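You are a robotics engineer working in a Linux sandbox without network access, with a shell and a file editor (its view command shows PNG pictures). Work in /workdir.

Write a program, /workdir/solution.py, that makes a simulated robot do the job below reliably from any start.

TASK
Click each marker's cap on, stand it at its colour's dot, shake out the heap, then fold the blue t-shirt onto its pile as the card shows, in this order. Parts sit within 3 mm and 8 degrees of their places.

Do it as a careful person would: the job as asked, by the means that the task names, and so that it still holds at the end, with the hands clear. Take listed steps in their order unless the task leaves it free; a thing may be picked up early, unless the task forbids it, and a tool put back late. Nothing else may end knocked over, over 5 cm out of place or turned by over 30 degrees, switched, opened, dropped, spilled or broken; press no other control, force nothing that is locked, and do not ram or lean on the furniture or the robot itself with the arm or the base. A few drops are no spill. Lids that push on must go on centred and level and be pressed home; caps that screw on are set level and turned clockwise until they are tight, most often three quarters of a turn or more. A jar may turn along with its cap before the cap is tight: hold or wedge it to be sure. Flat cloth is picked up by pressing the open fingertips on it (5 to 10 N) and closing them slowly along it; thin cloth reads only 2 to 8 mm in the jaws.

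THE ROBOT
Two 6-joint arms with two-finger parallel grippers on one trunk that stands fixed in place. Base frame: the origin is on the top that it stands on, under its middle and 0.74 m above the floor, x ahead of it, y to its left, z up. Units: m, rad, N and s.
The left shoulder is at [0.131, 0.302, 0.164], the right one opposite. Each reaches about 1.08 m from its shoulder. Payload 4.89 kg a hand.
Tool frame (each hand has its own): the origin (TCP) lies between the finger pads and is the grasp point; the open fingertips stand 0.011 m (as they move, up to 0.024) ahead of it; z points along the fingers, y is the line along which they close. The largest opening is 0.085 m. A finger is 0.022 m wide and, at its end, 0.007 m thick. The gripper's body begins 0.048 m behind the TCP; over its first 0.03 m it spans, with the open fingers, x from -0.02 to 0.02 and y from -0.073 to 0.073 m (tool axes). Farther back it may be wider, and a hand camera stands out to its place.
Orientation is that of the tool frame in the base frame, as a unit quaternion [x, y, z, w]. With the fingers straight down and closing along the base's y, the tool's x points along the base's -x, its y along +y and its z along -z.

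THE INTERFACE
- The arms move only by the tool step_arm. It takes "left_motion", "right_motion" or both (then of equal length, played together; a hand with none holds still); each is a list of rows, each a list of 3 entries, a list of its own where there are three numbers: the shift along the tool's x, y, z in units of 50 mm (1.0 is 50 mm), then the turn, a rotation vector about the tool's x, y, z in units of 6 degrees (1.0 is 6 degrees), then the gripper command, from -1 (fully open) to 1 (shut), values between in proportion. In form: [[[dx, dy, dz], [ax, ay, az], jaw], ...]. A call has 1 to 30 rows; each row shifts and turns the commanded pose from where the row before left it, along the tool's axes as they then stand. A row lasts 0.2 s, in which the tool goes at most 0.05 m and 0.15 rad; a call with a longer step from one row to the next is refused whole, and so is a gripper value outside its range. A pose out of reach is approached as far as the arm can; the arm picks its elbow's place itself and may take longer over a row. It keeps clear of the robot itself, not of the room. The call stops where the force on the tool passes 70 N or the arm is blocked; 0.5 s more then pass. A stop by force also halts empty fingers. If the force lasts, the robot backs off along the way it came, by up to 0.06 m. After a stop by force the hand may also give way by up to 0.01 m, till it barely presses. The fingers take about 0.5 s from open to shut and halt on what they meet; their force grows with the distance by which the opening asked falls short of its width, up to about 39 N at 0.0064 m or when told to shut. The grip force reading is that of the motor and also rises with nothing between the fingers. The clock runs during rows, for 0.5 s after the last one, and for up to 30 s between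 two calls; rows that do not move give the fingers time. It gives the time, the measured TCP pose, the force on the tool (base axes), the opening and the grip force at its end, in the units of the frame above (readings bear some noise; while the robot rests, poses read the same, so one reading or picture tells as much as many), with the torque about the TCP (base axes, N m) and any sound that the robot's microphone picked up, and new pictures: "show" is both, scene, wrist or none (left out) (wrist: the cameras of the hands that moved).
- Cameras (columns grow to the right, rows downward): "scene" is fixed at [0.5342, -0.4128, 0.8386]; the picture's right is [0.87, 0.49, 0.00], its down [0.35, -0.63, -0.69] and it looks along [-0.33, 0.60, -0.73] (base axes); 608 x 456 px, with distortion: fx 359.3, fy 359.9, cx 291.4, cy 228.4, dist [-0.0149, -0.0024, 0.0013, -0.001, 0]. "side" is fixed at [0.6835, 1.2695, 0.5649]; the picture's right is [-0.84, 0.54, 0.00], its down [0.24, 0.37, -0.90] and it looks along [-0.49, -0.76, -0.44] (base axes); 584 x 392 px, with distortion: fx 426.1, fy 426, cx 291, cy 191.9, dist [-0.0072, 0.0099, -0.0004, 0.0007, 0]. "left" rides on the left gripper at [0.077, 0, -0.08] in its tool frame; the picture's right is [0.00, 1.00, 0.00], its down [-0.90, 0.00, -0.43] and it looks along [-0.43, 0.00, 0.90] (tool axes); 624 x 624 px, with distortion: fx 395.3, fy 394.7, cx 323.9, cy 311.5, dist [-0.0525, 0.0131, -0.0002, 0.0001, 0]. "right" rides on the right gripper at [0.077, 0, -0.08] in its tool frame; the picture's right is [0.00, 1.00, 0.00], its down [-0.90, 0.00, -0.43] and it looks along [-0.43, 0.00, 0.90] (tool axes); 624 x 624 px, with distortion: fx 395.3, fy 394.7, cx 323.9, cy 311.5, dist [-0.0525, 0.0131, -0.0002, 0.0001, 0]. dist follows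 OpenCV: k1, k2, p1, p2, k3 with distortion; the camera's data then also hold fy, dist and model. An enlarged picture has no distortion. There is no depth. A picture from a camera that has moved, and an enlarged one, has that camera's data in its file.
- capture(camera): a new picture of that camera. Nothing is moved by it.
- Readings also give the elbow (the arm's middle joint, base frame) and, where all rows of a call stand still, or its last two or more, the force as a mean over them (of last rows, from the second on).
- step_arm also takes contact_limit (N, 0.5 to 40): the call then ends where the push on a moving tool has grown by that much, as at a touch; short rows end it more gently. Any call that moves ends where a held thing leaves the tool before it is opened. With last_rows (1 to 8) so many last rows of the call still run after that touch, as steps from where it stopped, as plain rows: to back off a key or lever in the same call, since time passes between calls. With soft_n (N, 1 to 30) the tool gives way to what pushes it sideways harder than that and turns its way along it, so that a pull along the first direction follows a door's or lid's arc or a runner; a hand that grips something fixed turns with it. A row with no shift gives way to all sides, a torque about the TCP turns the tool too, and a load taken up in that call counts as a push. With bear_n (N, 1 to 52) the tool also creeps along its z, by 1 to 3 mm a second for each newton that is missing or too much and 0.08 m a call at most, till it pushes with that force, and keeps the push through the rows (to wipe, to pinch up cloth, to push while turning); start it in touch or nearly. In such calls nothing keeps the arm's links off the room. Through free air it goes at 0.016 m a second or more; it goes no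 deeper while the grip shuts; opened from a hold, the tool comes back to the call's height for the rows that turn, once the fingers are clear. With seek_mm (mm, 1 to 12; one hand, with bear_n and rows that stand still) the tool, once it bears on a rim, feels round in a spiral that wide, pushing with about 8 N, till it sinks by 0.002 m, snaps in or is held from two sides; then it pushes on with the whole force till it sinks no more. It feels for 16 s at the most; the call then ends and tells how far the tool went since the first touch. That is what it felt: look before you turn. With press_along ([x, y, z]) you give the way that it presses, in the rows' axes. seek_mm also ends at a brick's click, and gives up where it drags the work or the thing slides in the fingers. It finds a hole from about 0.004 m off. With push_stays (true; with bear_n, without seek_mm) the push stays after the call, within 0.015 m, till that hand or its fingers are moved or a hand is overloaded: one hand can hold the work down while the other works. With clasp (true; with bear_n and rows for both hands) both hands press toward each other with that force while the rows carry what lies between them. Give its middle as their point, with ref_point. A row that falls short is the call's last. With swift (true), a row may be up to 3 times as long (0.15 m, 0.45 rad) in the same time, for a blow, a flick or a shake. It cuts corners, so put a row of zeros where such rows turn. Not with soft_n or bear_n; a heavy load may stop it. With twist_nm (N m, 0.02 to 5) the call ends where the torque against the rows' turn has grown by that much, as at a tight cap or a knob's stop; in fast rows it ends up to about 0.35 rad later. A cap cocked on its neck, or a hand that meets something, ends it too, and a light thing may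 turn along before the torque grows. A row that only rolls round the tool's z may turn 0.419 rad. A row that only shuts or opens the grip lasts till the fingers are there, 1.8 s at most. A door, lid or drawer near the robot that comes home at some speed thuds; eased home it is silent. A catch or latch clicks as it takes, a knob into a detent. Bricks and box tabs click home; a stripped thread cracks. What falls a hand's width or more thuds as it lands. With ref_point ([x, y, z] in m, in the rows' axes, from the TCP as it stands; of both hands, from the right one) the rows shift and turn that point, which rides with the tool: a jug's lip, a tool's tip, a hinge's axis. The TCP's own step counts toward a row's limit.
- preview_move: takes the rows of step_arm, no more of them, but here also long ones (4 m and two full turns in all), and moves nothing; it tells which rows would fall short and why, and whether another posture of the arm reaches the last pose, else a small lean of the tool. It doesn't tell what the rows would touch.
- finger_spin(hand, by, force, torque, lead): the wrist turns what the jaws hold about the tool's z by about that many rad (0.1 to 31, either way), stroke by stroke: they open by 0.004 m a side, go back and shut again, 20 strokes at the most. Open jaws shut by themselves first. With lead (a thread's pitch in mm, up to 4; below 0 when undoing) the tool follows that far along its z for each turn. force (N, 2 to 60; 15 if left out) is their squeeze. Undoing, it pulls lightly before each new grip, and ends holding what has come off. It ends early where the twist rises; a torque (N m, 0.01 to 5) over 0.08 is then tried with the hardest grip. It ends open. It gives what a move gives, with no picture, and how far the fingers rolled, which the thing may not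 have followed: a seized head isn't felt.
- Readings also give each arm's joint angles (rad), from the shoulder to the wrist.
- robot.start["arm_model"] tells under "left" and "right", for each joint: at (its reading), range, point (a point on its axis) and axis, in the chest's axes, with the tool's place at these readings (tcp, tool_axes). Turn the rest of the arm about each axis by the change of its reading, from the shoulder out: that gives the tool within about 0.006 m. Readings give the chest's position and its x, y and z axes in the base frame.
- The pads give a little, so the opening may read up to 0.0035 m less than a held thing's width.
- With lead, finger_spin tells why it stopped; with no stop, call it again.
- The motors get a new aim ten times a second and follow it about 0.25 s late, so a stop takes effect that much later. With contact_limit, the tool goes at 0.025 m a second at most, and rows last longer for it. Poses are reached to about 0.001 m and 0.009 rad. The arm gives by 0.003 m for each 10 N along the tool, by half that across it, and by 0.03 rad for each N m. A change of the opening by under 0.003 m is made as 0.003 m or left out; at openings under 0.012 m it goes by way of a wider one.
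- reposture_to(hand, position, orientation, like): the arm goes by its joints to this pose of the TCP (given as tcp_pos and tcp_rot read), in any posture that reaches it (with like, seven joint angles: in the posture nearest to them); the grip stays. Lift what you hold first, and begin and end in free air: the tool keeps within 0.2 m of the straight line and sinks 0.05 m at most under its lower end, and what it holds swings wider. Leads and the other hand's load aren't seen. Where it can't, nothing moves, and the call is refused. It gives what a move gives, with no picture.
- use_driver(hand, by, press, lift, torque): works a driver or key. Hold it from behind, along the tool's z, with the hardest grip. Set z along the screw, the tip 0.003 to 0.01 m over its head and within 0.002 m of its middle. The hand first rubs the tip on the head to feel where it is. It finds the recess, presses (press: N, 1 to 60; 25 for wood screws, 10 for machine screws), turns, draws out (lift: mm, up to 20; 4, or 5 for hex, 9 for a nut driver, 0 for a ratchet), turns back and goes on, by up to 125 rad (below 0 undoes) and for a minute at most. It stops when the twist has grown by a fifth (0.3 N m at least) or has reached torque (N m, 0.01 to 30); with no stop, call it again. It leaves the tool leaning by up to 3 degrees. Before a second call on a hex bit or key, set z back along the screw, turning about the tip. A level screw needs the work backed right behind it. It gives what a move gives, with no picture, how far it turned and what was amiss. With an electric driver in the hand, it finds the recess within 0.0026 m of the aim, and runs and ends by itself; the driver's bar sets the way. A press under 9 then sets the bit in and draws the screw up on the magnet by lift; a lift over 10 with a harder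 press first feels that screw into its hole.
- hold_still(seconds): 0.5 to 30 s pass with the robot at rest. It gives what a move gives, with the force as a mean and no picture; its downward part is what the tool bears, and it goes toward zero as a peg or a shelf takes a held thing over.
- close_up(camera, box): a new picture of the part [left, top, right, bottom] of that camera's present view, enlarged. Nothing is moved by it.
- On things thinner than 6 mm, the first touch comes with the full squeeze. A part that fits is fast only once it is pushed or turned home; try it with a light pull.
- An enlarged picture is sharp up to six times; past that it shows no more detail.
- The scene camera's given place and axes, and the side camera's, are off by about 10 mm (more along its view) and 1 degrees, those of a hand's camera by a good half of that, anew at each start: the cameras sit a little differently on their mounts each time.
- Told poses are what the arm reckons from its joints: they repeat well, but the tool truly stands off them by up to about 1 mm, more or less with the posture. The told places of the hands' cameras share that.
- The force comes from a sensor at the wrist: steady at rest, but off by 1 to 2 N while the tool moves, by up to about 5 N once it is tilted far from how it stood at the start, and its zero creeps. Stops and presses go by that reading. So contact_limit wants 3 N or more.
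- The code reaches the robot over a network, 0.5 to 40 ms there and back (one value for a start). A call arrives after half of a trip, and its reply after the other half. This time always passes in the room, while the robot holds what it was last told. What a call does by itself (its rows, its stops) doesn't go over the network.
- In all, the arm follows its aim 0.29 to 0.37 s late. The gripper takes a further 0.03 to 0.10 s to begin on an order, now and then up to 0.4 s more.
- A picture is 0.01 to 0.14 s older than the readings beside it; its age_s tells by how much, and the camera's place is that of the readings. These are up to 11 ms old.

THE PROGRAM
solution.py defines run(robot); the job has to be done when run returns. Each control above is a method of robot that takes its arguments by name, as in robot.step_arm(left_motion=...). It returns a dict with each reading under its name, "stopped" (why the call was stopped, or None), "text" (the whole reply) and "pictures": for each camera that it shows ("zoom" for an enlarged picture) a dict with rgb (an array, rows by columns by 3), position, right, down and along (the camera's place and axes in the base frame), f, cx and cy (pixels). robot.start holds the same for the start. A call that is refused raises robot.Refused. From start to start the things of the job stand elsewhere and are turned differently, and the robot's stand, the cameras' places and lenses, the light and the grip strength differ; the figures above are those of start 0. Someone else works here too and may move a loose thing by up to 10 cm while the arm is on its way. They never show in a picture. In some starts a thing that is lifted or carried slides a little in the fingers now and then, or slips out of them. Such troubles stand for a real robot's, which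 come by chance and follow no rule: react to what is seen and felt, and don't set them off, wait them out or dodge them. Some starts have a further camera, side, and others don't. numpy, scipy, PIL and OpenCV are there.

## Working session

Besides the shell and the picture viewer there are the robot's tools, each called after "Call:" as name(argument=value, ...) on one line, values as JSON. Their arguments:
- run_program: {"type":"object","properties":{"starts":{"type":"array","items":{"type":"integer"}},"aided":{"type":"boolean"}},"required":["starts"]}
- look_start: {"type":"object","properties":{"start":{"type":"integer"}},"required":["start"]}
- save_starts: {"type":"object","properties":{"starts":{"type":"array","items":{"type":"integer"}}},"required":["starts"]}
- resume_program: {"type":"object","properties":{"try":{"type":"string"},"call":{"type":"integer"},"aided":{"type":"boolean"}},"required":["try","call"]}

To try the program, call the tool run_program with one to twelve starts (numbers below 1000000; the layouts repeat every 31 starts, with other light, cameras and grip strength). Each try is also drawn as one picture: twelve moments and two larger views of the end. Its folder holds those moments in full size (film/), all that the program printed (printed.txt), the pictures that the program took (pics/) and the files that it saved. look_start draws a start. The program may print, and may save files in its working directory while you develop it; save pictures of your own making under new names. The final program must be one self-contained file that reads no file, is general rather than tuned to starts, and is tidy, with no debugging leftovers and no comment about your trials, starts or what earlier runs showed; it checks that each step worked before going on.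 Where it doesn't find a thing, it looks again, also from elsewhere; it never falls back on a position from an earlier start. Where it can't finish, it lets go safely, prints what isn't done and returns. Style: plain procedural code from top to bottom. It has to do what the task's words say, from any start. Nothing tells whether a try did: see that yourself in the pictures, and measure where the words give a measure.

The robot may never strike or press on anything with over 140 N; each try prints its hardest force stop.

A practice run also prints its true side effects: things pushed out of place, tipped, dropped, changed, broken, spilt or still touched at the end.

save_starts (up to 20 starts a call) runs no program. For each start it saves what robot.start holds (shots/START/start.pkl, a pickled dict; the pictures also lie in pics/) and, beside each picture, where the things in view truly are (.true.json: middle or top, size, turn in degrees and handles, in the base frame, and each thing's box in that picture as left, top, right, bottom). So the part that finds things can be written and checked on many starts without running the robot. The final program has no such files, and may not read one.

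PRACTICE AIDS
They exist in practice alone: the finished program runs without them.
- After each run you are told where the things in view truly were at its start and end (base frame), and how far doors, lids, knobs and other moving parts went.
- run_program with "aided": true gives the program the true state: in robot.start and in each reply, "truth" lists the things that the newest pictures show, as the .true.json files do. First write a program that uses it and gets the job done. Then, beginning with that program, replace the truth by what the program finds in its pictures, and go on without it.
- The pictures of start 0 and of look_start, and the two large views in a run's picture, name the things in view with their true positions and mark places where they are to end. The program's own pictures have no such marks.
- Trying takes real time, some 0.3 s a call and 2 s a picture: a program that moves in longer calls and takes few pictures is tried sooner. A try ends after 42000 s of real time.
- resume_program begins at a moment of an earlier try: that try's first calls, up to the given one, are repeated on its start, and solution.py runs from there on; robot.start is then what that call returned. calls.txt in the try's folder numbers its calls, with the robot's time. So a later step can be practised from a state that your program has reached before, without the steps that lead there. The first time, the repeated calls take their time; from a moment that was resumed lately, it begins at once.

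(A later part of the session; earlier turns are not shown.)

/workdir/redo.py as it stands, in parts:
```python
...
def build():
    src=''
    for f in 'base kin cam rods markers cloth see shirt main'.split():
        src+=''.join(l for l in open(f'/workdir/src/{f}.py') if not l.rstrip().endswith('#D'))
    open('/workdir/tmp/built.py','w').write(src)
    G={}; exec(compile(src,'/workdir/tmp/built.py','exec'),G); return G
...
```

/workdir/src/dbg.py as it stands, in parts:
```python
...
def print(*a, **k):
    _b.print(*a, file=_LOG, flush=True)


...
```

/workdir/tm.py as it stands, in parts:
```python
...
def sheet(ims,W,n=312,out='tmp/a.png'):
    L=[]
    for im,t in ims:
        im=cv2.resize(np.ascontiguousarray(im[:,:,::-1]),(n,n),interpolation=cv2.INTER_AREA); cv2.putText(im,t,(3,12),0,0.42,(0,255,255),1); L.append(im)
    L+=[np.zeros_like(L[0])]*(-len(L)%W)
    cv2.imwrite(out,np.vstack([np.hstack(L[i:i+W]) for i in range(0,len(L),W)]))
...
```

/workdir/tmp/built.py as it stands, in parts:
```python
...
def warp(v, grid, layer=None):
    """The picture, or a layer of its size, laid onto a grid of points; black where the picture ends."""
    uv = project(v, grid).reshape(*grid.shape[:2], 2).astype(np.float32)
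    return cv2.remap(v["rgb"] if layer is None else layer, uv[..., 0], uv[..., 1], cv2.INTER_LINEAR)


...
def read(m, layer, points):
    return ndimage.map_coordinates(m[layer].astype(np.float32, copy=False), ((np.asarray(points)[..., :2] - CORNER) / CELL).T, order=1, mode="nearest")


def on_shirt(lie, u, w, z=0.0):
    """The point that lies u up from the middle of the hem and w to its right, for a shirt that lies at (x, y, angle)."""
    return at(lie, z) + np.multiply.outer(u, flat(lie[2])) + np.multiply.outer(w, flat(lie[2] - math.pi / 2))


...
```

View /workdir/tmp/a.png

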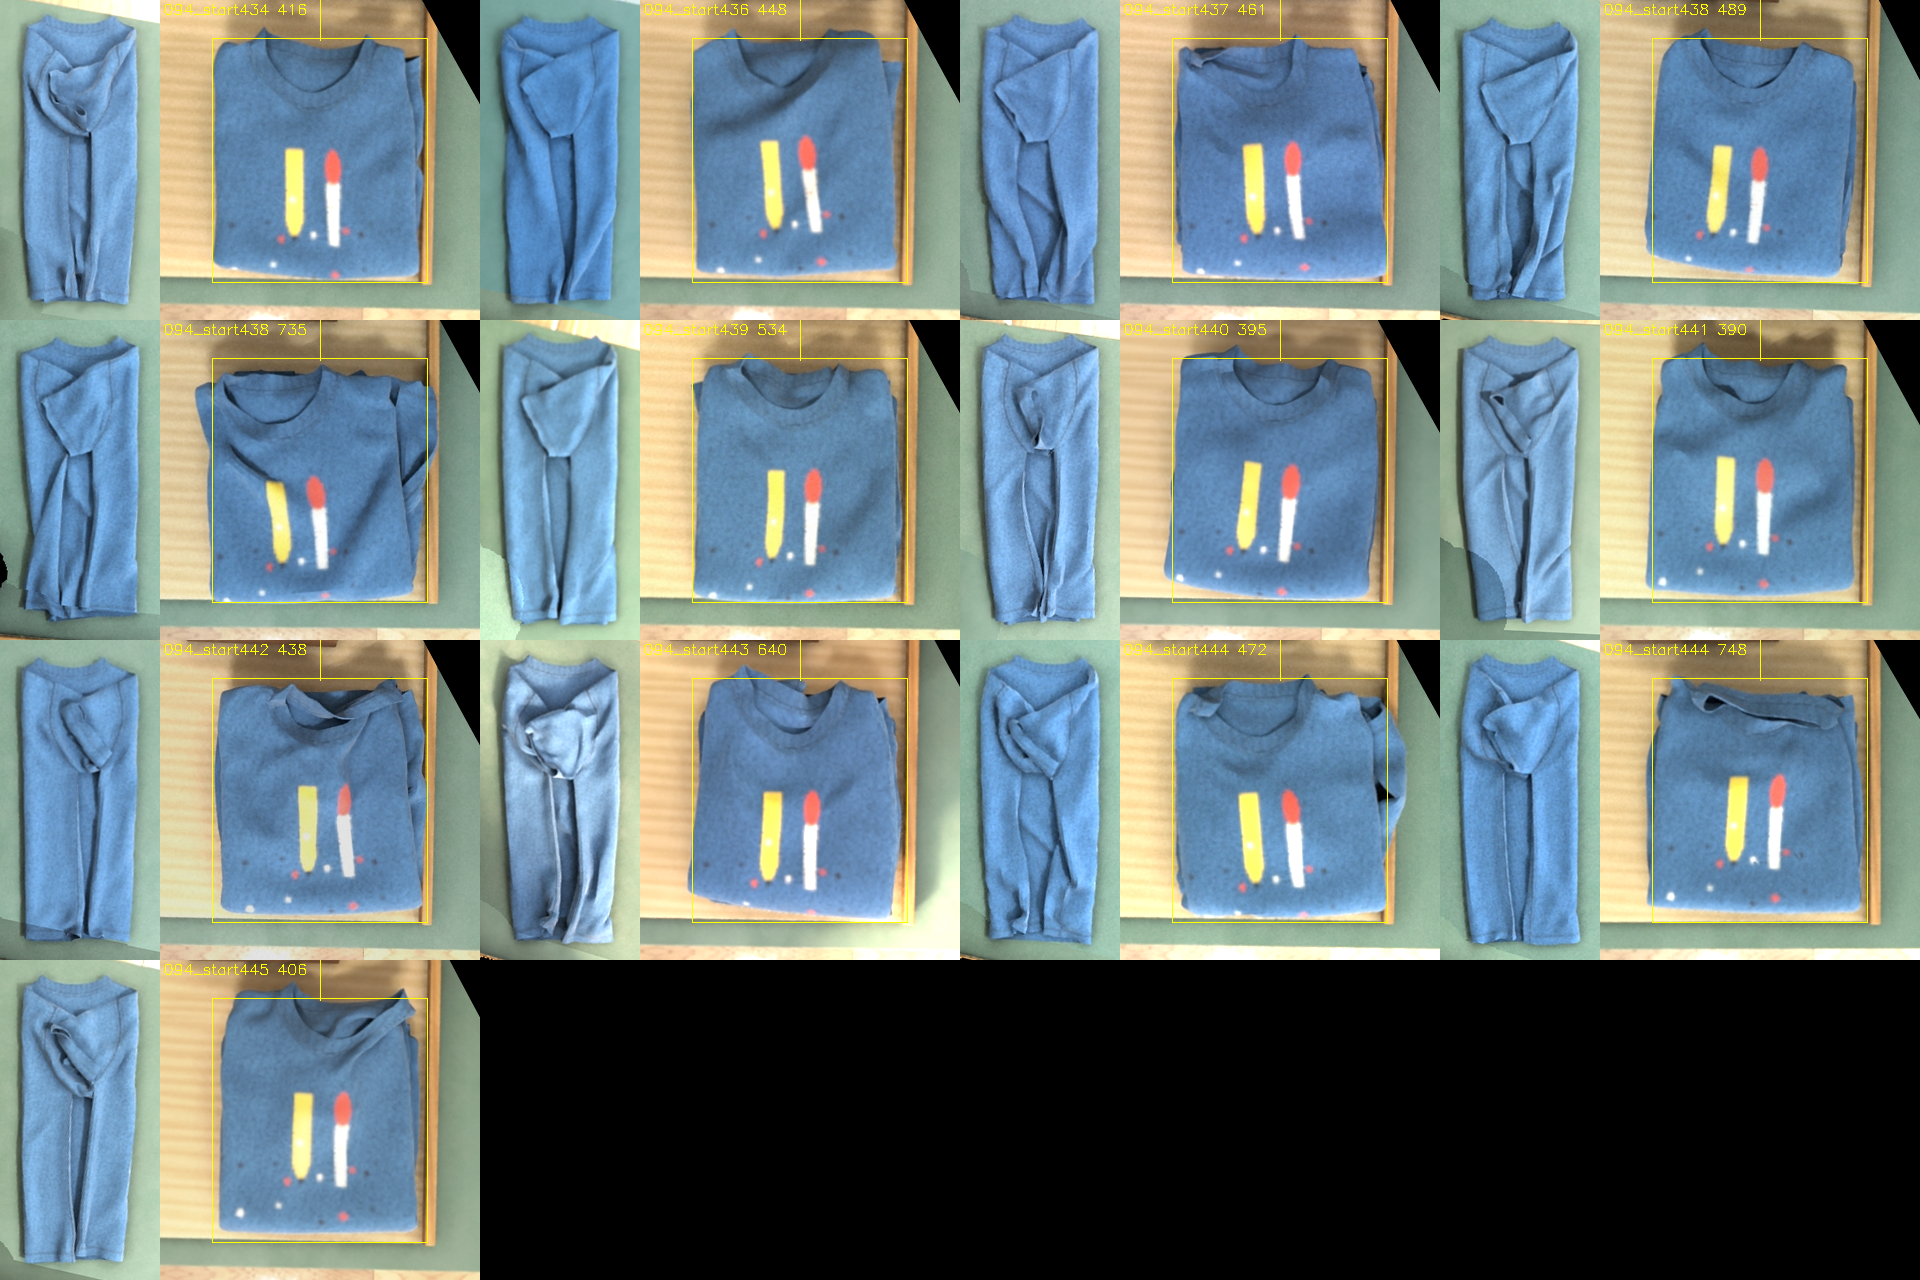

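```bash
cd /workdir; python - <<'E'
import glob,re
off={**{k:0.1 for k in [4,8,9,10,11,19,22,23,26,27]},**{k:0.05 for k in [2,3,12,24]},**{k:-0.1 for k in [13,14,21,25]},29:-0.05}
rows=[]
for f in sorted(glob.glob('runs/0[89]*/log.txt')):
    st=int(re.search(r'start(\d+)',f)[1]); t=open(f).read().splitlines()
    for i,l in enumerate(t):
        if l.startswith('neck off'):
            c=[x for x in t[:i] if x.startswith('collar')][-1]
            s=[x for x in t[:i] if x.startswith('sides')]
            nxt=[x for x in t[i:] if x.startswith('on pile')]
            h=[x for x in t[i:] if x.startswith('heights')]
            nums=lambda x:[round(float(a),3) for a in re.findall(r'-?\d+\.\d*(?:e-?\d+)?',x.replace('float64',''))]
            rows.append((off.get(st%31,0),f[5:-8],nums(l),nums(c)[:3],nums(nxt[0]) if nxt else None,nums(h[0]) if h else None))
for r in sorted(rows): print(*r)
E
ls runs | grep -E "^0(8[5-9]|9)" | cut -c1-3 | uniq -c; cat tmp/drym_new.txt
```

```text
-0.1 081_start168 [-0.004, 0.004, 92.133, 0.44, -0.0, -0.064, 0.071] [0.467, -0.001, 92.0] [-0.115, 0.123, -0.105, 0.097, -0.018, -0.002] [0.077, 0.09, 0.069, 0.068]
-0.1 081_start169 [-0.005, -0.02, 96.253, 0.442, 0.005, -0.071, 0.076] [0.472, -0.025, 95.061] [-0.127, 0.129, -0.107, 0.122, -0.001, 0.028] None
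-0.1 081_start176 [-0.005, -0.005, 95.137, 0.442, 0.003, -0.068, 0.076] [0.473, -0.01, 95.123] [-0.121, 0.117, -0.105, 0.105, -0.008, 0.001] [0.076, 0.086, 0.067, 0.063]
-0.1 083_start230 [-0.002, 0.017, 94.231, 0.439, 0.001, -0.07, 0.077] [0.464, -0.03, 99.102] [-0.111, 0.13, -0.115, 0.096, -0.019, -0.017] [0.077, 0.087, 0.072, 0.068]
-0.1 083_start238 [-0.002, -0.009, 93.773, 0.443, 0.007, -0.071, 0.073] [0.474, -0.022, 97.123] [-0.111, 0.134, -0.101, 0.103, -0.019, -0.001] [0.078, 0.087, 0.072, 0.069]
-0.1 093_start262 [-0.0, 0.002, 93.363, 0.44, 0.009, -0.055, 0.077] [0.467, -0.0, 97.102] [-0.109, 0.131, -0.111, 0.099, -0.028, -0.008] [0.077, 0.091, 0.071, 0.066]
-0.1 093_start292 [0.011, 0.001, 93.854, 0.444, 0.003, -0.056, 0.06] [0.475, -0.025, 95.042] [-0.109, 0.139, -0.109, 0.098, -0.024, -0.004] [0.077, 0.09, 0.071, 0.073]
-0.1 093_start424 [0.003, 0.005, 92.937, 0.441, 0.001, -0.068, 0.075] [0.47, 0.005, 93.102] [-0.117, 0.13, -0.104, 0.122, -0.019, 0.0] [0.075, 0.087, 0.067, 0.07]
-0.05 081_start184 [-0.008, -0.004, 93.636, 0.436, 0.006, -0.069, 0.076] [0.461, -0.006, 95.102] [-0.11, 0.123, -0.098, 0.103, -0.018, 0.006] [0.077, 0.091, 0.072, 0.069]
-0.05 083_start246 [-0.003, -0.005, 93.854, 0.441, -0.0, -0.072, 0.074] [0.47, -0.019, 93.081] [-0.111, 0.137, -0.107, 0.102, -0.015, 0.002] [0.073, 0.083, 0.065, 0.062]
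-0.05 093_start308 [-0.004, 0.015, 91.583, 0.436, 0.003, -0.069, 0.073] [0.46, 0.009, 86.0] [-0.109, 0.123, -0.118, 0.096, -0.024, -0.021] [0.074, 0.087, 0.071, 0.067]
0 081_start155 [0.001, -0.003, 93.711, 0.442, 0.002, -0.07, 0.078] [0.473, -0.01, 95.005] [-0.116, 0.133, -0.103, 0.103, -0.015, 0.004] [0.077, 0.091, 0.07, 0.066]
0 081_start155 [0.002, -0.005, 95.392, 0.444, 0.002, -0.075, 0.081] [0.475, -0.016, 94.988] [-0.112, 0.127, -0.103, 0.114, -0.014, 0.011] [0.071, 0.097, 0.066, 0.066]
0 083_start218 [0.005, -0.003, 90.97, 0.438, 0.002, -0.067, 0.074] [0.463, 0.037, 86.0] [-0.109, 0.139, -0.101, 0.109, -0.039, 0.019] None
0 083_start222 [-0.005, -0.001, 92.551, 0.438, 0.0, -0.071, 0.073] [0.463, 0.017, 90.988] [-0.118, 0.119, -0.102, 0.102, -0.006, 0.003] [0.077, 0.088, 0.07, 0.066]
0 083_start224 [0.006, -0.004, 93.736, 0.442, 0.004, -0.072, 0.075] [0.472, -0.016, 95.102] [-0.111, 0.128, -0.108, 0.1, -0.014, 0.005] [0.076, 0.089, 0.07, 0.063]
0 083_start232 [-0.002, -0.009, 92.287, 0.438, 0.003, -0.067, 0.078] [0.463, -0.016, 94.0] [-0.111, 0.127, -0.109, 0.097, -0.017, 0.001] [0.075, 0.086, 0.067, 0.063]
0 093_start294 [-0.013, 0.0, 91.798, 0.44, -0.002, -0.069, 0.07] [0.467, 0.037, 88.971] [-0.124, 0.11, -0.101, 0.104, -0.002, 0.007] [0.077, 0.088, 0.071, 0.063]
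0.05 081_start157 [0.006, 0.005, 92.93, 0.442, 0.001, -0.065, 0.071] [0.473, 0.002, 90.0] [-0.119, 0.123, -0.109, 0.105, -0.009, 0.003] [0.074, 0.087, 0.068, 0.06]
0.05 083_start219 [-0.001, 0.003, 92.387, 0.439, 0.002, -0.071, 0.079] [0.466, 0.023, 91.023] [-0.118, 0.127, -0.106, 0.114, -0.009, 0.007] [0.072, 0.084, 0.066, 0.063]
0.05 083_start241 [0.001, -0.001, 91.868, 0.441, 0.005, -0.071, 0.071] [0.47, 0.008, 92.0] [-0.115, 0.131, -0.107, 0.103, -0.014, 0.001] [0.074, 0.083, 0.07, 0.066]
0.05 092_start281 [0.007, 0.013, 93.941, 0.449, 0.001, -0.077, 0.077] [0.485, -0.028, 92.988] [-0.121, 0.123, -0.107, 0.109, -0.005, 0.001] [0.077, 0.093, 0.063, 0.057]
0.05 093_start281 [0.002, -0.001, 93.099, 0.442, 0.0, -0.068, 0.078] [0.473, -0.007, 94.988] [-0.113, 0.133, -0.103, 0.108, -0.018, 0.005] [0.075, 0.088, 0.067, 0.064]
0.05 093_start405 [-0.001, -0.004, 93.307, 0.443, 0.001, -0.065, 0.074] [0.473, 0.008, 95.637] [-0.115, 0.135, -0.117, 0.109, -0.019, -0.002] [0.075, 0.083, 0.066, 0.063]
0.1 081_start159 [0.006, -0.008, 97.139, 0.445, -0.001, -0.072, 0.075] [0.478, -0.034, 95.123] [-0.122, 0.131, -0.107, 0.12, -0.017, 0.026] None
0.1 081_start163 [-0.0, 0.011, 96.446, 0.444, 0.001, -0.057, 0.068] [0.476, -0.013, 95.005] [-0.122, 0.132, -0.098, 0.125, -0.008, -0.003] None
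0.1 081_start164 [-0.007, -0.002, 92.231, 0.441, 0.001, -0.069, 0.077] [0.47, 0.011, 94.337] [-0.124, 0.125, -0.114, 0.1, -0.008, -0.013] [0.074, 0.085, 0.067, 0.066]
0.1 081_start165 [-0.001, -0.006, 94.589, 0.442, 0.0, -0.066, 0.069] [0.472, -0.016, 96.0] [-0.111, 0.135, -0.101, 0.103, -0.018, 0.003] [0.076, 0.087, 0.069, 0.065]
0.1 081_start166 [0.003, -0.001, 91.929, 0.439, -0.003, -0.07, 0.06] [0.467, 0.008, 91.081] [-0.113, 0.131, -0.104, 0.098, -0.013, -0.0] [0.075, 0.088, 0.064, 0.059]
0.1 081_start174 [0.007, -0.003, 94.739, 0.441, 0.001, -0.069, 0.076] [0.469, -0.016, 94.0] [-0.114, 0.136, -0.099, 0.119, -0.02, 0.012] [0.073, 0.082, 0.067, 0.067]
0.1 083_start226 [-0.006, -0.012, 92.9, 0.437, 0.007, -0.067, 0.074] [0.462, 0.012, 97.102] [-0.108, 0.132, -0.107, 0.098, -0.03, -0.005] [0.076, 0.084, 0.07, 0.068]
0.1 083_start236 [0.0, -0.006, 93.938, 0.444, 0.003, -0.071, 0.075] [0.475, -0.022, 95.548] [-0.12, 0.132, -0.099, 0.097, -0.016, 0.008] [0.077, 0.086, 0.068, 0.063]
0.1 083_start244 [0.004, 0.006, 93.148, 0.442, 0.002, -0.067, 0.075] [0.473, -0.004, 94.955] [-0.114, 0.131, -0.108, 0.1, -0.02, -0.011] [0.075, 0.088, 0.069, 0.067]
0.1 093_start270 [0.003, 0.014, 93.283, 0.444, -0.004, -0.065, 0.069] [0.476, 0.002, 93.023] [-0.115, 0.123, -0.106, 0.111, -0.015, -0.004] [0.076, 0.09, 0.071, 0.067]
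0.1 093_start288 [0.001, 0.003, 93.423, 0.441, -0.0, -0.066, 0.076] [0.47, -0.004, 93.061] [-0.116, 0.126, -0.109, 0.102, -0.017, -0.007] [0.073, 0.086, 0.066, 0.061]
0.1 093_start302 [0.003, 0.0, 93.786, 0.441, 0.002, -0.048, 0.077] [0.469, -0.022, 95.102] [-0.115, 0.129, -0.111, 0.123, -0.013, 0.002] [0.073, 0.083, 0.065, 0.061]
0.1 093_start407 [0.005, 0.001, 91.946, 0.44, 0.002, -0.066, 0.08] [0.467, 0.003, 96.0] [-0.111, 0.133, -0.109, 0.099, -0.024, -0.009] [0.076, 0.088, 0.072, 0.068]
      1 085
      1 086
      4 087
      3 088
     12 089
      1 090
      1 091
      1 092
     12 093
     12 094
!! start 8
pick right purple cap moved [0. 0. 0.] z [-0.642  0.019 -0.766] x [-0.766  0.023  0.643] 0.058 151.0
!! call 173 (19 rows) close {('right', 'gaps'): (-0.053, 12)} {'right': [0.13, 0.13, 0.03]}
!! call 174 (1 rows) close {('right', 'gaps'): (-0.046, 0)} {'right': [0.13, 0.13, 0.03]}
!! call 175 (2 rows) close {('right', 'gaps'): (-0.045, 0)} {'right': [0.13, 0.09, 0.09]}
!! time 344.3 16
!! start 25
!! time 331.5 12
!! start 21
!! time 321.7 12
!! start 9
!! call 174 (19 rows) close {('right', 'gaps'): (-0.053, 12)} {'right': [0.13, 0.13, 0.03]}
!! call 175 (1 rows) close {('right', 'gaps'): (-0.046, 0)} {'right': [0.13, 0.13, 0.03]}
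!! call 176 (2 rows) close {('right', 'gaps'): (-0.045, 0)} {'right': [0.13, 0.09, 0.09]}
!! time 357.4 12
!! start 5
pick right purple cap moved [0. 0. 0.] z [ 0.042 -0.421 -0.906] x [-0.09   0.902 -0.423] 0.058 158.0
!! time 314.9 14
!! start 16
pick right purple cap moved [0. 0. 0.] z [-0.034 -0.34  -0.94 ] x [ 0.094  0.935 -0.342] 0.058 173.3
!! time 332.2 22
!! start 23
pick right purple cap moved [0. 0. 0.] z [ 0.    -0.342 -0.94 ] x [ 0.    -0.94   0.342] 0.058 180.1
!! call 184 (19 rows) close {('right', 'gaps'): (-0.053, 12)} {'right': [0.13, 0.13, 0.03]}
!! call 185 (1 rows) close {('right', 'gaps'): (-0.046, 0)} {'right': [0.13, 0.13, 0.03]}
!! call 186 (2 rows) close {('right', 'gaps'): (-0.045, 0)} {'right': [0.13, 0.09, 0.09]}
!! time 371.0 24
!! start 26
pick right purple cap moved [0. 0. 0.] z [ 0.    -0.423 -0.906] x [ 0.    -0.906  0.423] 0.058 167.2
!! call 177 (19 rows) close {('right', 'gaps'): (-0.053, 12)} {'right': [0.13, 0.13, 0.03]}
!! call 178 (1 rows) close {('right', 'gaps'): (-0.046, 0)} {'right': [0.13, 0.13, 0.03]}
!! call 179 (2 rows) close {('right', 'gaps'): (-0.045, 0)} {'right': [0.13, 0.09, 0.09]}
!! time 362.7 13
```

```bash
cd /workdir; ls runs/093_start292 runs/093_start292/* | head -120 | tr '\n' ' '; grep -n "def film" -A22 src/dbg.py; grep -E "^ *(on|pinch|hang|over)" runs/093_start292/log.txt | tail -8 | cut -c1-250; cat src/r2.py src/b1.py
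```

```text
runs/093_start292/calls.txt runs/093_start292/film.png runs/093_start292/log.txt runs/093_start292/oblique.png runs/093_start292/printed.txt runs/093_start292/sheet.png runs/093_start292/solution.py runs/093_start292/v01_survey.pkl runs/093_start292/v02_mouth.pkl runs/093_start292/v03_survey.pkl runs/093_start292/v04_mouth.pkl runs/093_start292/v05_mouth.pkl runs/093_start292/v06_mouth.pkl runs/093_start292/v07_carry.pkl runs/093_start292/v08_carry.pkl runs/093_start292/v09_carry.pkl runs/093_start292/v10_carry.pkl runs/093_start292/v11_bare.pkl runs/093_start292/v12_heap.pkl runs/093_start292/v13_hang.pkl runs/093_start292/v14_tail.pkl runs/093_start292/v15_diag.pkl runs/093_start292/v16_flat.pkl runs/093_start292/v17_one.pkl runs/093_start292/v18_strip.pkl runs/093_start292/v19_bare.pkl runs/093_start292/v20_dragged.pkl runs/093_start292/v21_pile.pkl runs/093_start292/v22_pile.pkl runs/093_start292/v23_stereo.pkl runs/093_start292/v24_pile.pkl  runs/093_start292: calls.txt film film.png log.txt oblique.png pics printed.txt sheet.png solution.py v01_survey.pkl v02_mouth.pkl v03_survey.pkl v04_mouth.pkl v05_mouth.pkl v06_mouth.pkl v07_carry.pkl v08_carry.pkl v09_carry.pkl v10_carry.pkl v11_bare.pkl v12_heap.pkl v13_hang.pkl v14_tail.pkl v15_diag.pkl v16_flat.pkl v17_one.pkl v18_strip.pkl v19_bare.pkl v20_dragged.pkl v21_pile.pkl v22_pile.pkl v23_stereo.pkl v24_pile.pkl  runs/093_start292/film: 00_0s.png 01_25s.png 02_67s.png 03_91s.png 04_141s.png 05_184s.png 06_270s.png 07_338s.png 08_464s.png 09_584s.png 10_764s.png 11_837s.png  runs/093_start292/pics: 000_left.json 000_left.png 000_right.json 000_right.png 000_scene.json 000_scene.png 000_side.json 000_side.png 003_right.json 003_right.png 006_right.json 006_right.png 008_right.json 008_right.png 010_right.json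 010_right.png 013_right.json 013_right.png 017_left.json 017_left.png 019_left.json 019_left.png 021_left.json 021_left.png 024_left.json 024_left.png 029_right.json 029_right.png 031_right.json 031_right.png 034_right.json 034_right.png 036_right.json 036_right.png 040_right.json 040_right.png 046_right.json 046_right.png 114:def film(tag, cams=HANDS, box=(130, 190, 520, 580)):
115-    if not _LOG or not cams:
116-        return
117-    for c in sorted(cams, key=str):
118-        if c in HANDS:
119-            im = S["robot"].capture(camera=c)["pictures"][c]["rgb"][box[1]:box[3], box[0]:box[2]]
120-        else:
121-            im = S["robot"].close_up(camera=c[0], box=list(c[1]))["pictures"]["zoom"]["rgb"]
122-        im = cv2.resize(np.ascontiguousarray(im[:, :, ::-1]), (260, 260), interpolation=cv2.INTER_AREA)
123-        cv2.putText(im, f"{tag} {c[0]}"[:30], (3, 14), 0, 0.45, (0, 255, 255), 1)
124-        _FILM.append(im)
125-    n = 6
126-    rows = _FILM + [np.zeros_like(_FILM[0])] * (-len(_FILM) % n)
127-    cv2.imwrite("sheet.png", np.vstack([np.hstack(rows[i:i + n]) for i in range(0, len(rows), n)]))
128-
129-
130-RUN = int(_re.search(r"runs/(\d+)", _os.getcwd()).group(1)) if _m else int(_os.environ.get("RUN", 0))
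131-
132-
133-def old_map(path, z=0.003):
134-    resume_setup(path)
135-    return cloth_map(_pickle.load(open("/workdir/runs/" + path, "rb"))["views"], z)
136-
on pile [-0.109  0.139 -0.109  0.098] [-0.024 -0.004]


def run(robot):
    begin(robot)
    prepare()
    def job():
        resume_setup(f"res{START}.pkl")
        S["tag"] = "flat"
        m = inspect()
        lie, share, widest = flatness(m)
        if share < 0.91:
            smooth(m, lie)
            m = inspect()
            lie, share, widest = flatness(m)
        print("SHARE", lie, share, widest)
        fold(m, lie)
        print("RESULT ok")
    guarded(job)


def run(robot):
    begin(robot)
    prepare()
    def job():
        quick_setup()
        pretend_slid()
        try:
            fold_shirt()
            print("RESULT ok")
        except Stuck:
            inspect()
    guarded(job)
```

```bash
cd /workdir; python - <<'E'
import cv2,numpy as np,glob
ims=[]
for n in (292,294,407,302):
    a=cv2.imread(f'runs/093_start{n}/sheet.png'); ims.append(a)
cv2.imwrite('tmp/a.png',np.vstack(ims)); print(np.vstack(ims).shape)
E
tail -22 runs/093_start292/log.txt | cut -c1-260; ls -la --time-style=full-iso runs/09[0-2]*/{solution.py,calls.txt} runs/08[5-8]*/{solution.py,calls.txt} | awk '{print $7,$9}'
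```

```text
(1040, 1560, 3)
sides [np.float64(-0.09347500000000002), np.float64(0.0934750000000001)]
[pile] t=752.7 wall=2791 | l [-0.1, 0.9, 0.299] F[0.7, -0.2, -0.5] w0.0853 | r [0.399, -0.098, 0.35] F[-1.1, 1.2, -0.6] w0.0848
   truth pile {'corners': [[0.45, -0.163, 0.044], [0.419, 0.065, 0.053], [0.235, 0.037, 0.063], [0.258, -0.177, 0.029]], 'top_z': 0.101, 'own_corners': [[0.359, -0.006, 0.065], [0.309, -0.008, 0.06], [0.404, -0.019, 0.059], [0.341, -0.011, 0.076]], 'lies_open'
neck off [0.011 0.001] 93.85372062033667 0.44391804945246083 0.0033282571190093573 {'right': np.float64(-0.05642831368742786), 'left': np.float64(0.06032924449984665)}
[on] t=777.5 wall=2847 | l [0.26, 0.014, 0.068] F[-0.1, 0.3, 2.8] w0.0848 | r [0.404, 0.025, 0.071] F[0.0, 1.7, 2.7] w0.0853
[pinch l[184.  -0.] r[  4. -15.] cost 5] t=780.9 wall=2955 | l [0.262, -0.018, 0.08] F[1.5, 1.7, 9.9] w0.0092 | r [0.408, -0.008, 0.081] F[-1.0, 1.7, 8.6] w0.0096
   truth hang l [0.493 0.058 0.286] [91.  0.] r [ 0.496 -0.093  0.288] [271. -15.] [[0.481, -0.034, 0.299], [0.48, 0.014, 0.3]] [0.509, -0.021, 0.281] 0.328 [[0.513, 0.061, 0.135], [0.478, 0.08, 0.178], [0.443, -0.119, 0.148], [0.497, -0.115, 0.257]]
   truth over l [0.295 0.056 0.071] [91. -0.] r [ 0.297 -0.096  0.071] [271. -15.] [[0.284, -0.036, 0.082], [0.285, 0.01, 0.086]] [0.315, -0.024, 0.073] 0.112 [[0.449, 0.072, 0.068], [0.291, 0.073, 0.101], [0.292, -0.116, 0.075], [0.447, -0.128, 0.058]]
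[pile] t=808.8 wall=3288 | l [-0.1, 0.9, 0.302] F[0.3, -0.4, -0.1] w0.0853 | r [0.397, -0.099, 0.351] F[-0.7, 0.5, 0.1] w0.0853
   truth pile {'corners': [[0.45, 0.072, 0.064], [0.232, 0.068, 0.067], [0.224, -0.107, 0.061], [0.447, -0.128, 0.058]], 'top_z': 0.09, 'own_corners': [[0.268, -0.034, 0.06], [0.27, 0.005, 0.066], [0.299, -0.083, 0.07], [0.285, -0.018, 0.055]], 'lies_open': 0.
on pile [-0.109  0.139 -0.109  0.098] [-0.024 -0.004]
[stereo] t=817.0 wall=3297 | l [-0.1, 0.9, 0.3] F[0.8, 0.3, -0.1] w0.0853 | r [0.475, -0.019, 0.273] F[1.0, 2.3, 0.8] w0.0853
   truth stereo {'corners': [[0.45, 0.072, 0.064], [0.232, 0.068, 0.067], [0.224, -0.107, 0.061], [0.447, -0.128, 0.058]], 'top_z': 0.09, 'own_corners': [[0.268, -0.034, 0.06], [0.27, 0.005, 0.066], [0.299, -0.083, 0.07], [0.285, -0.018, 0.055]], 'lies_open': 
heights 0.07700000000000004 0.09000000000000005 (np.int64(17), np.int64(149)) low 0.07100000000000004 collar 0.07322583333333339
[pile] t=820.5 wall=3301 | l [-0.099, 0.9, 0.3] F[0.2, 0.3, -0.6] w0.0853 | r [0.397, -0.098, 0.351] F[-0.8, 0.7, 0.0] w0.0853
   truth pile {'corners': [[0.45, 0.072, 0.064], [0.232, 0.068, 0.067], [0.224, -0.107, 0.061], [0.447, -0.128, 0.058]], 'top_z': 0.09, 'own_corners': [[0.268, -0.034, 0.06], [0.27, 0.005, 0.066], [0.299, -0.083, 0.07], [0.285, -0.018, 0.055]], 'lies_open': 0.
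block [-0.231 -0.375 -0.048 -0.19 ] 0.00030116457433949223
stands red 1.0 ([0.119, -0.053, 0.083], 0) ([0.127, 0.008, 0.029], 0) [ 0.119 -0.052  0.049]
stands yellow 1.0 ([0.119, -0.012, 0.083], 0) ([0.127, 0.008, 0.029], 0) [ 0.12  -0.012  0.049]
stands green 1.0 ([0.119, 0.028, 0.083], 0) ([0.127, 0.008, 0.029], 0) [0.12  0.028 0.049]
stands purple 1.0 ([0.119, 0.067, 0.083], 0) ([0.127, 0.008, 0.029], 0) [0.12  0.068 0.049]
RESULT [] True 837.5
00:00:00.000000000 runs/085_start273/calls.txt
08:46:17.214203249 runs/085_start273/solution.py
00:00:00.000000000 runs/086_start273/calls.txt
09:06:34.732440695 runs/086_start273/solution.py
00:00:00.000000000 runs/087_start273/calls.txt
09:12:15.729383456 runs/087_start273/solution.py
00:00:00.000000000 runs/087_start300/calls.txt
09:12:16.116591193 runs/087_start300/solution.py
00:00:00.000000000 runs/087_start304/calls.txt
09:12:15.580329200 runs/087_start304/solution.py
00:00:00.000000000 runs/087_start335/calls.txt
09:12:15.372670381 runs/087_start335/solution.py
00:00:00.000000000 runs/088_start304/calls.txt
09:28:06.382763243 runs/088_start304/solution.py
00:00:00.000000000 runs/088_start366/calls.txt
09:28:06.784527221 runs/088_start366/solution.py
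00:00:00.000000000 runs/088_start397/calls.txt
09:28:06.998638279 runs/088_start397/solution.py
00:00:00.000000000 runs/090_start281/calls.txt
12:22:15.004007780 runs/090_start281/solution.py
00:00:00.000000000 runs/091_start281/calls.txt
12:45:58.236108935 runs/091_start281/solution.py
00:00:00.000000000 runs/092_start281/calls.txt
12:48:32.461939012 runs/092_start281/solution.py
```

View /workdir/tmp/a.png

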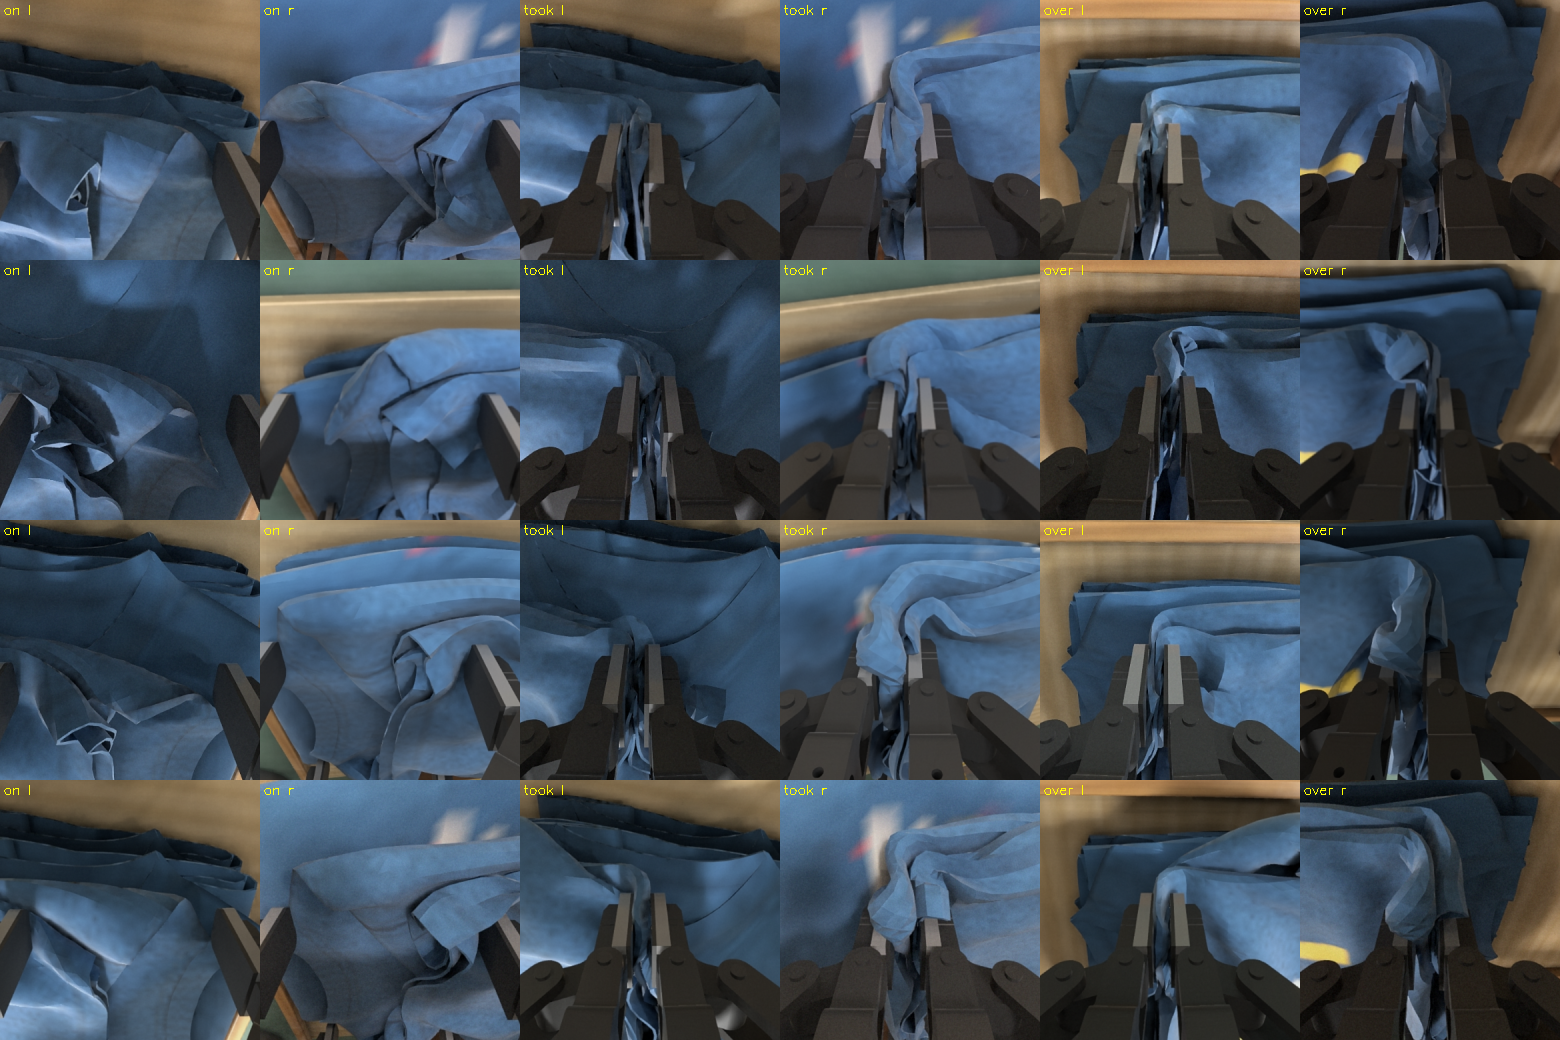

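```bash
cd /workdir; cat > t123.py <<'E'
from redo import *
import pickle
G=build(); globals().update({k:v for k,v in G.items() if k[0]!='_'}); rows=[]
off={**{k:(0,0.1) for k in [4,8,9,10,11,19,22,23,26,27]},**{k:(0.05,0.05) for k in [2,3,12,24]},**{k:(0,-0.1) for k in [13,14,21,25]},29:(0,-0.05)}
for name in sys.argv[1:]:
    st=int(name.split('start')[1]); sh=np.r_[off.get(st%31,(0,0)),0]
    fs=sorted(glob.glob(f'runs/{name}/v*.pkl')); i=[k for k,f in enumerate(fs) if 'dragged' in f][0]
    load=lambda f:pickle.load(open(f,'rb'))['views']
    strip=load([f for f in fs[:i] if 'strip' in f][-1]); piles=[load(f) for f in fs[i:] if 'pile' in f]
    W=380; ims=[]
    g=on_shirt((0.33+sh[0],0.55+sh[1],np.pi/2),*np.meshgrid(np.linspace(0.32,-0.32,W),np.linspace(-0.2,0.2,238),indexing='ij'),0.005); ims.append(warp(strip[0],g))
    g=on_shirt((0.35+sh[0],0.05+sh[1],np.pi/2),*np.meshgrid(np.linspace(0.17,-0.17,W),np.linspace(-0.17,0.17,W),indexing='ij'),0.065); ims.append(warp(piles[0][0],g))
    g=on_shirt((0.35+sh[0],0.081+sh[1],np.pi),*np.meshgrid(np.linspace(0.17,-0.17,W),np.linspace(-0.17,0.17,W),indexing='ij'),0.065); ims.append(warp(piles[1][0],g))
    im=np.hstack(ims)[:,:,::-1].copy(); im=cv2.convertScaleAbs(im,alpha=1.3); cv2.putText(im,name,(3,14),0,0.5,(0,255,255),1); rows.append(im)
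cv2.imwrite('tmp/a.png',np.vstack([np.hstack(rows[i:i+2]) for i in range(0,len(rows),2)]))
E
python t123.py 081_start163 093_start424 093_start302 093_start270 093_start405 093_start262 093_start288 093_start407
```

```text
(no output)
```

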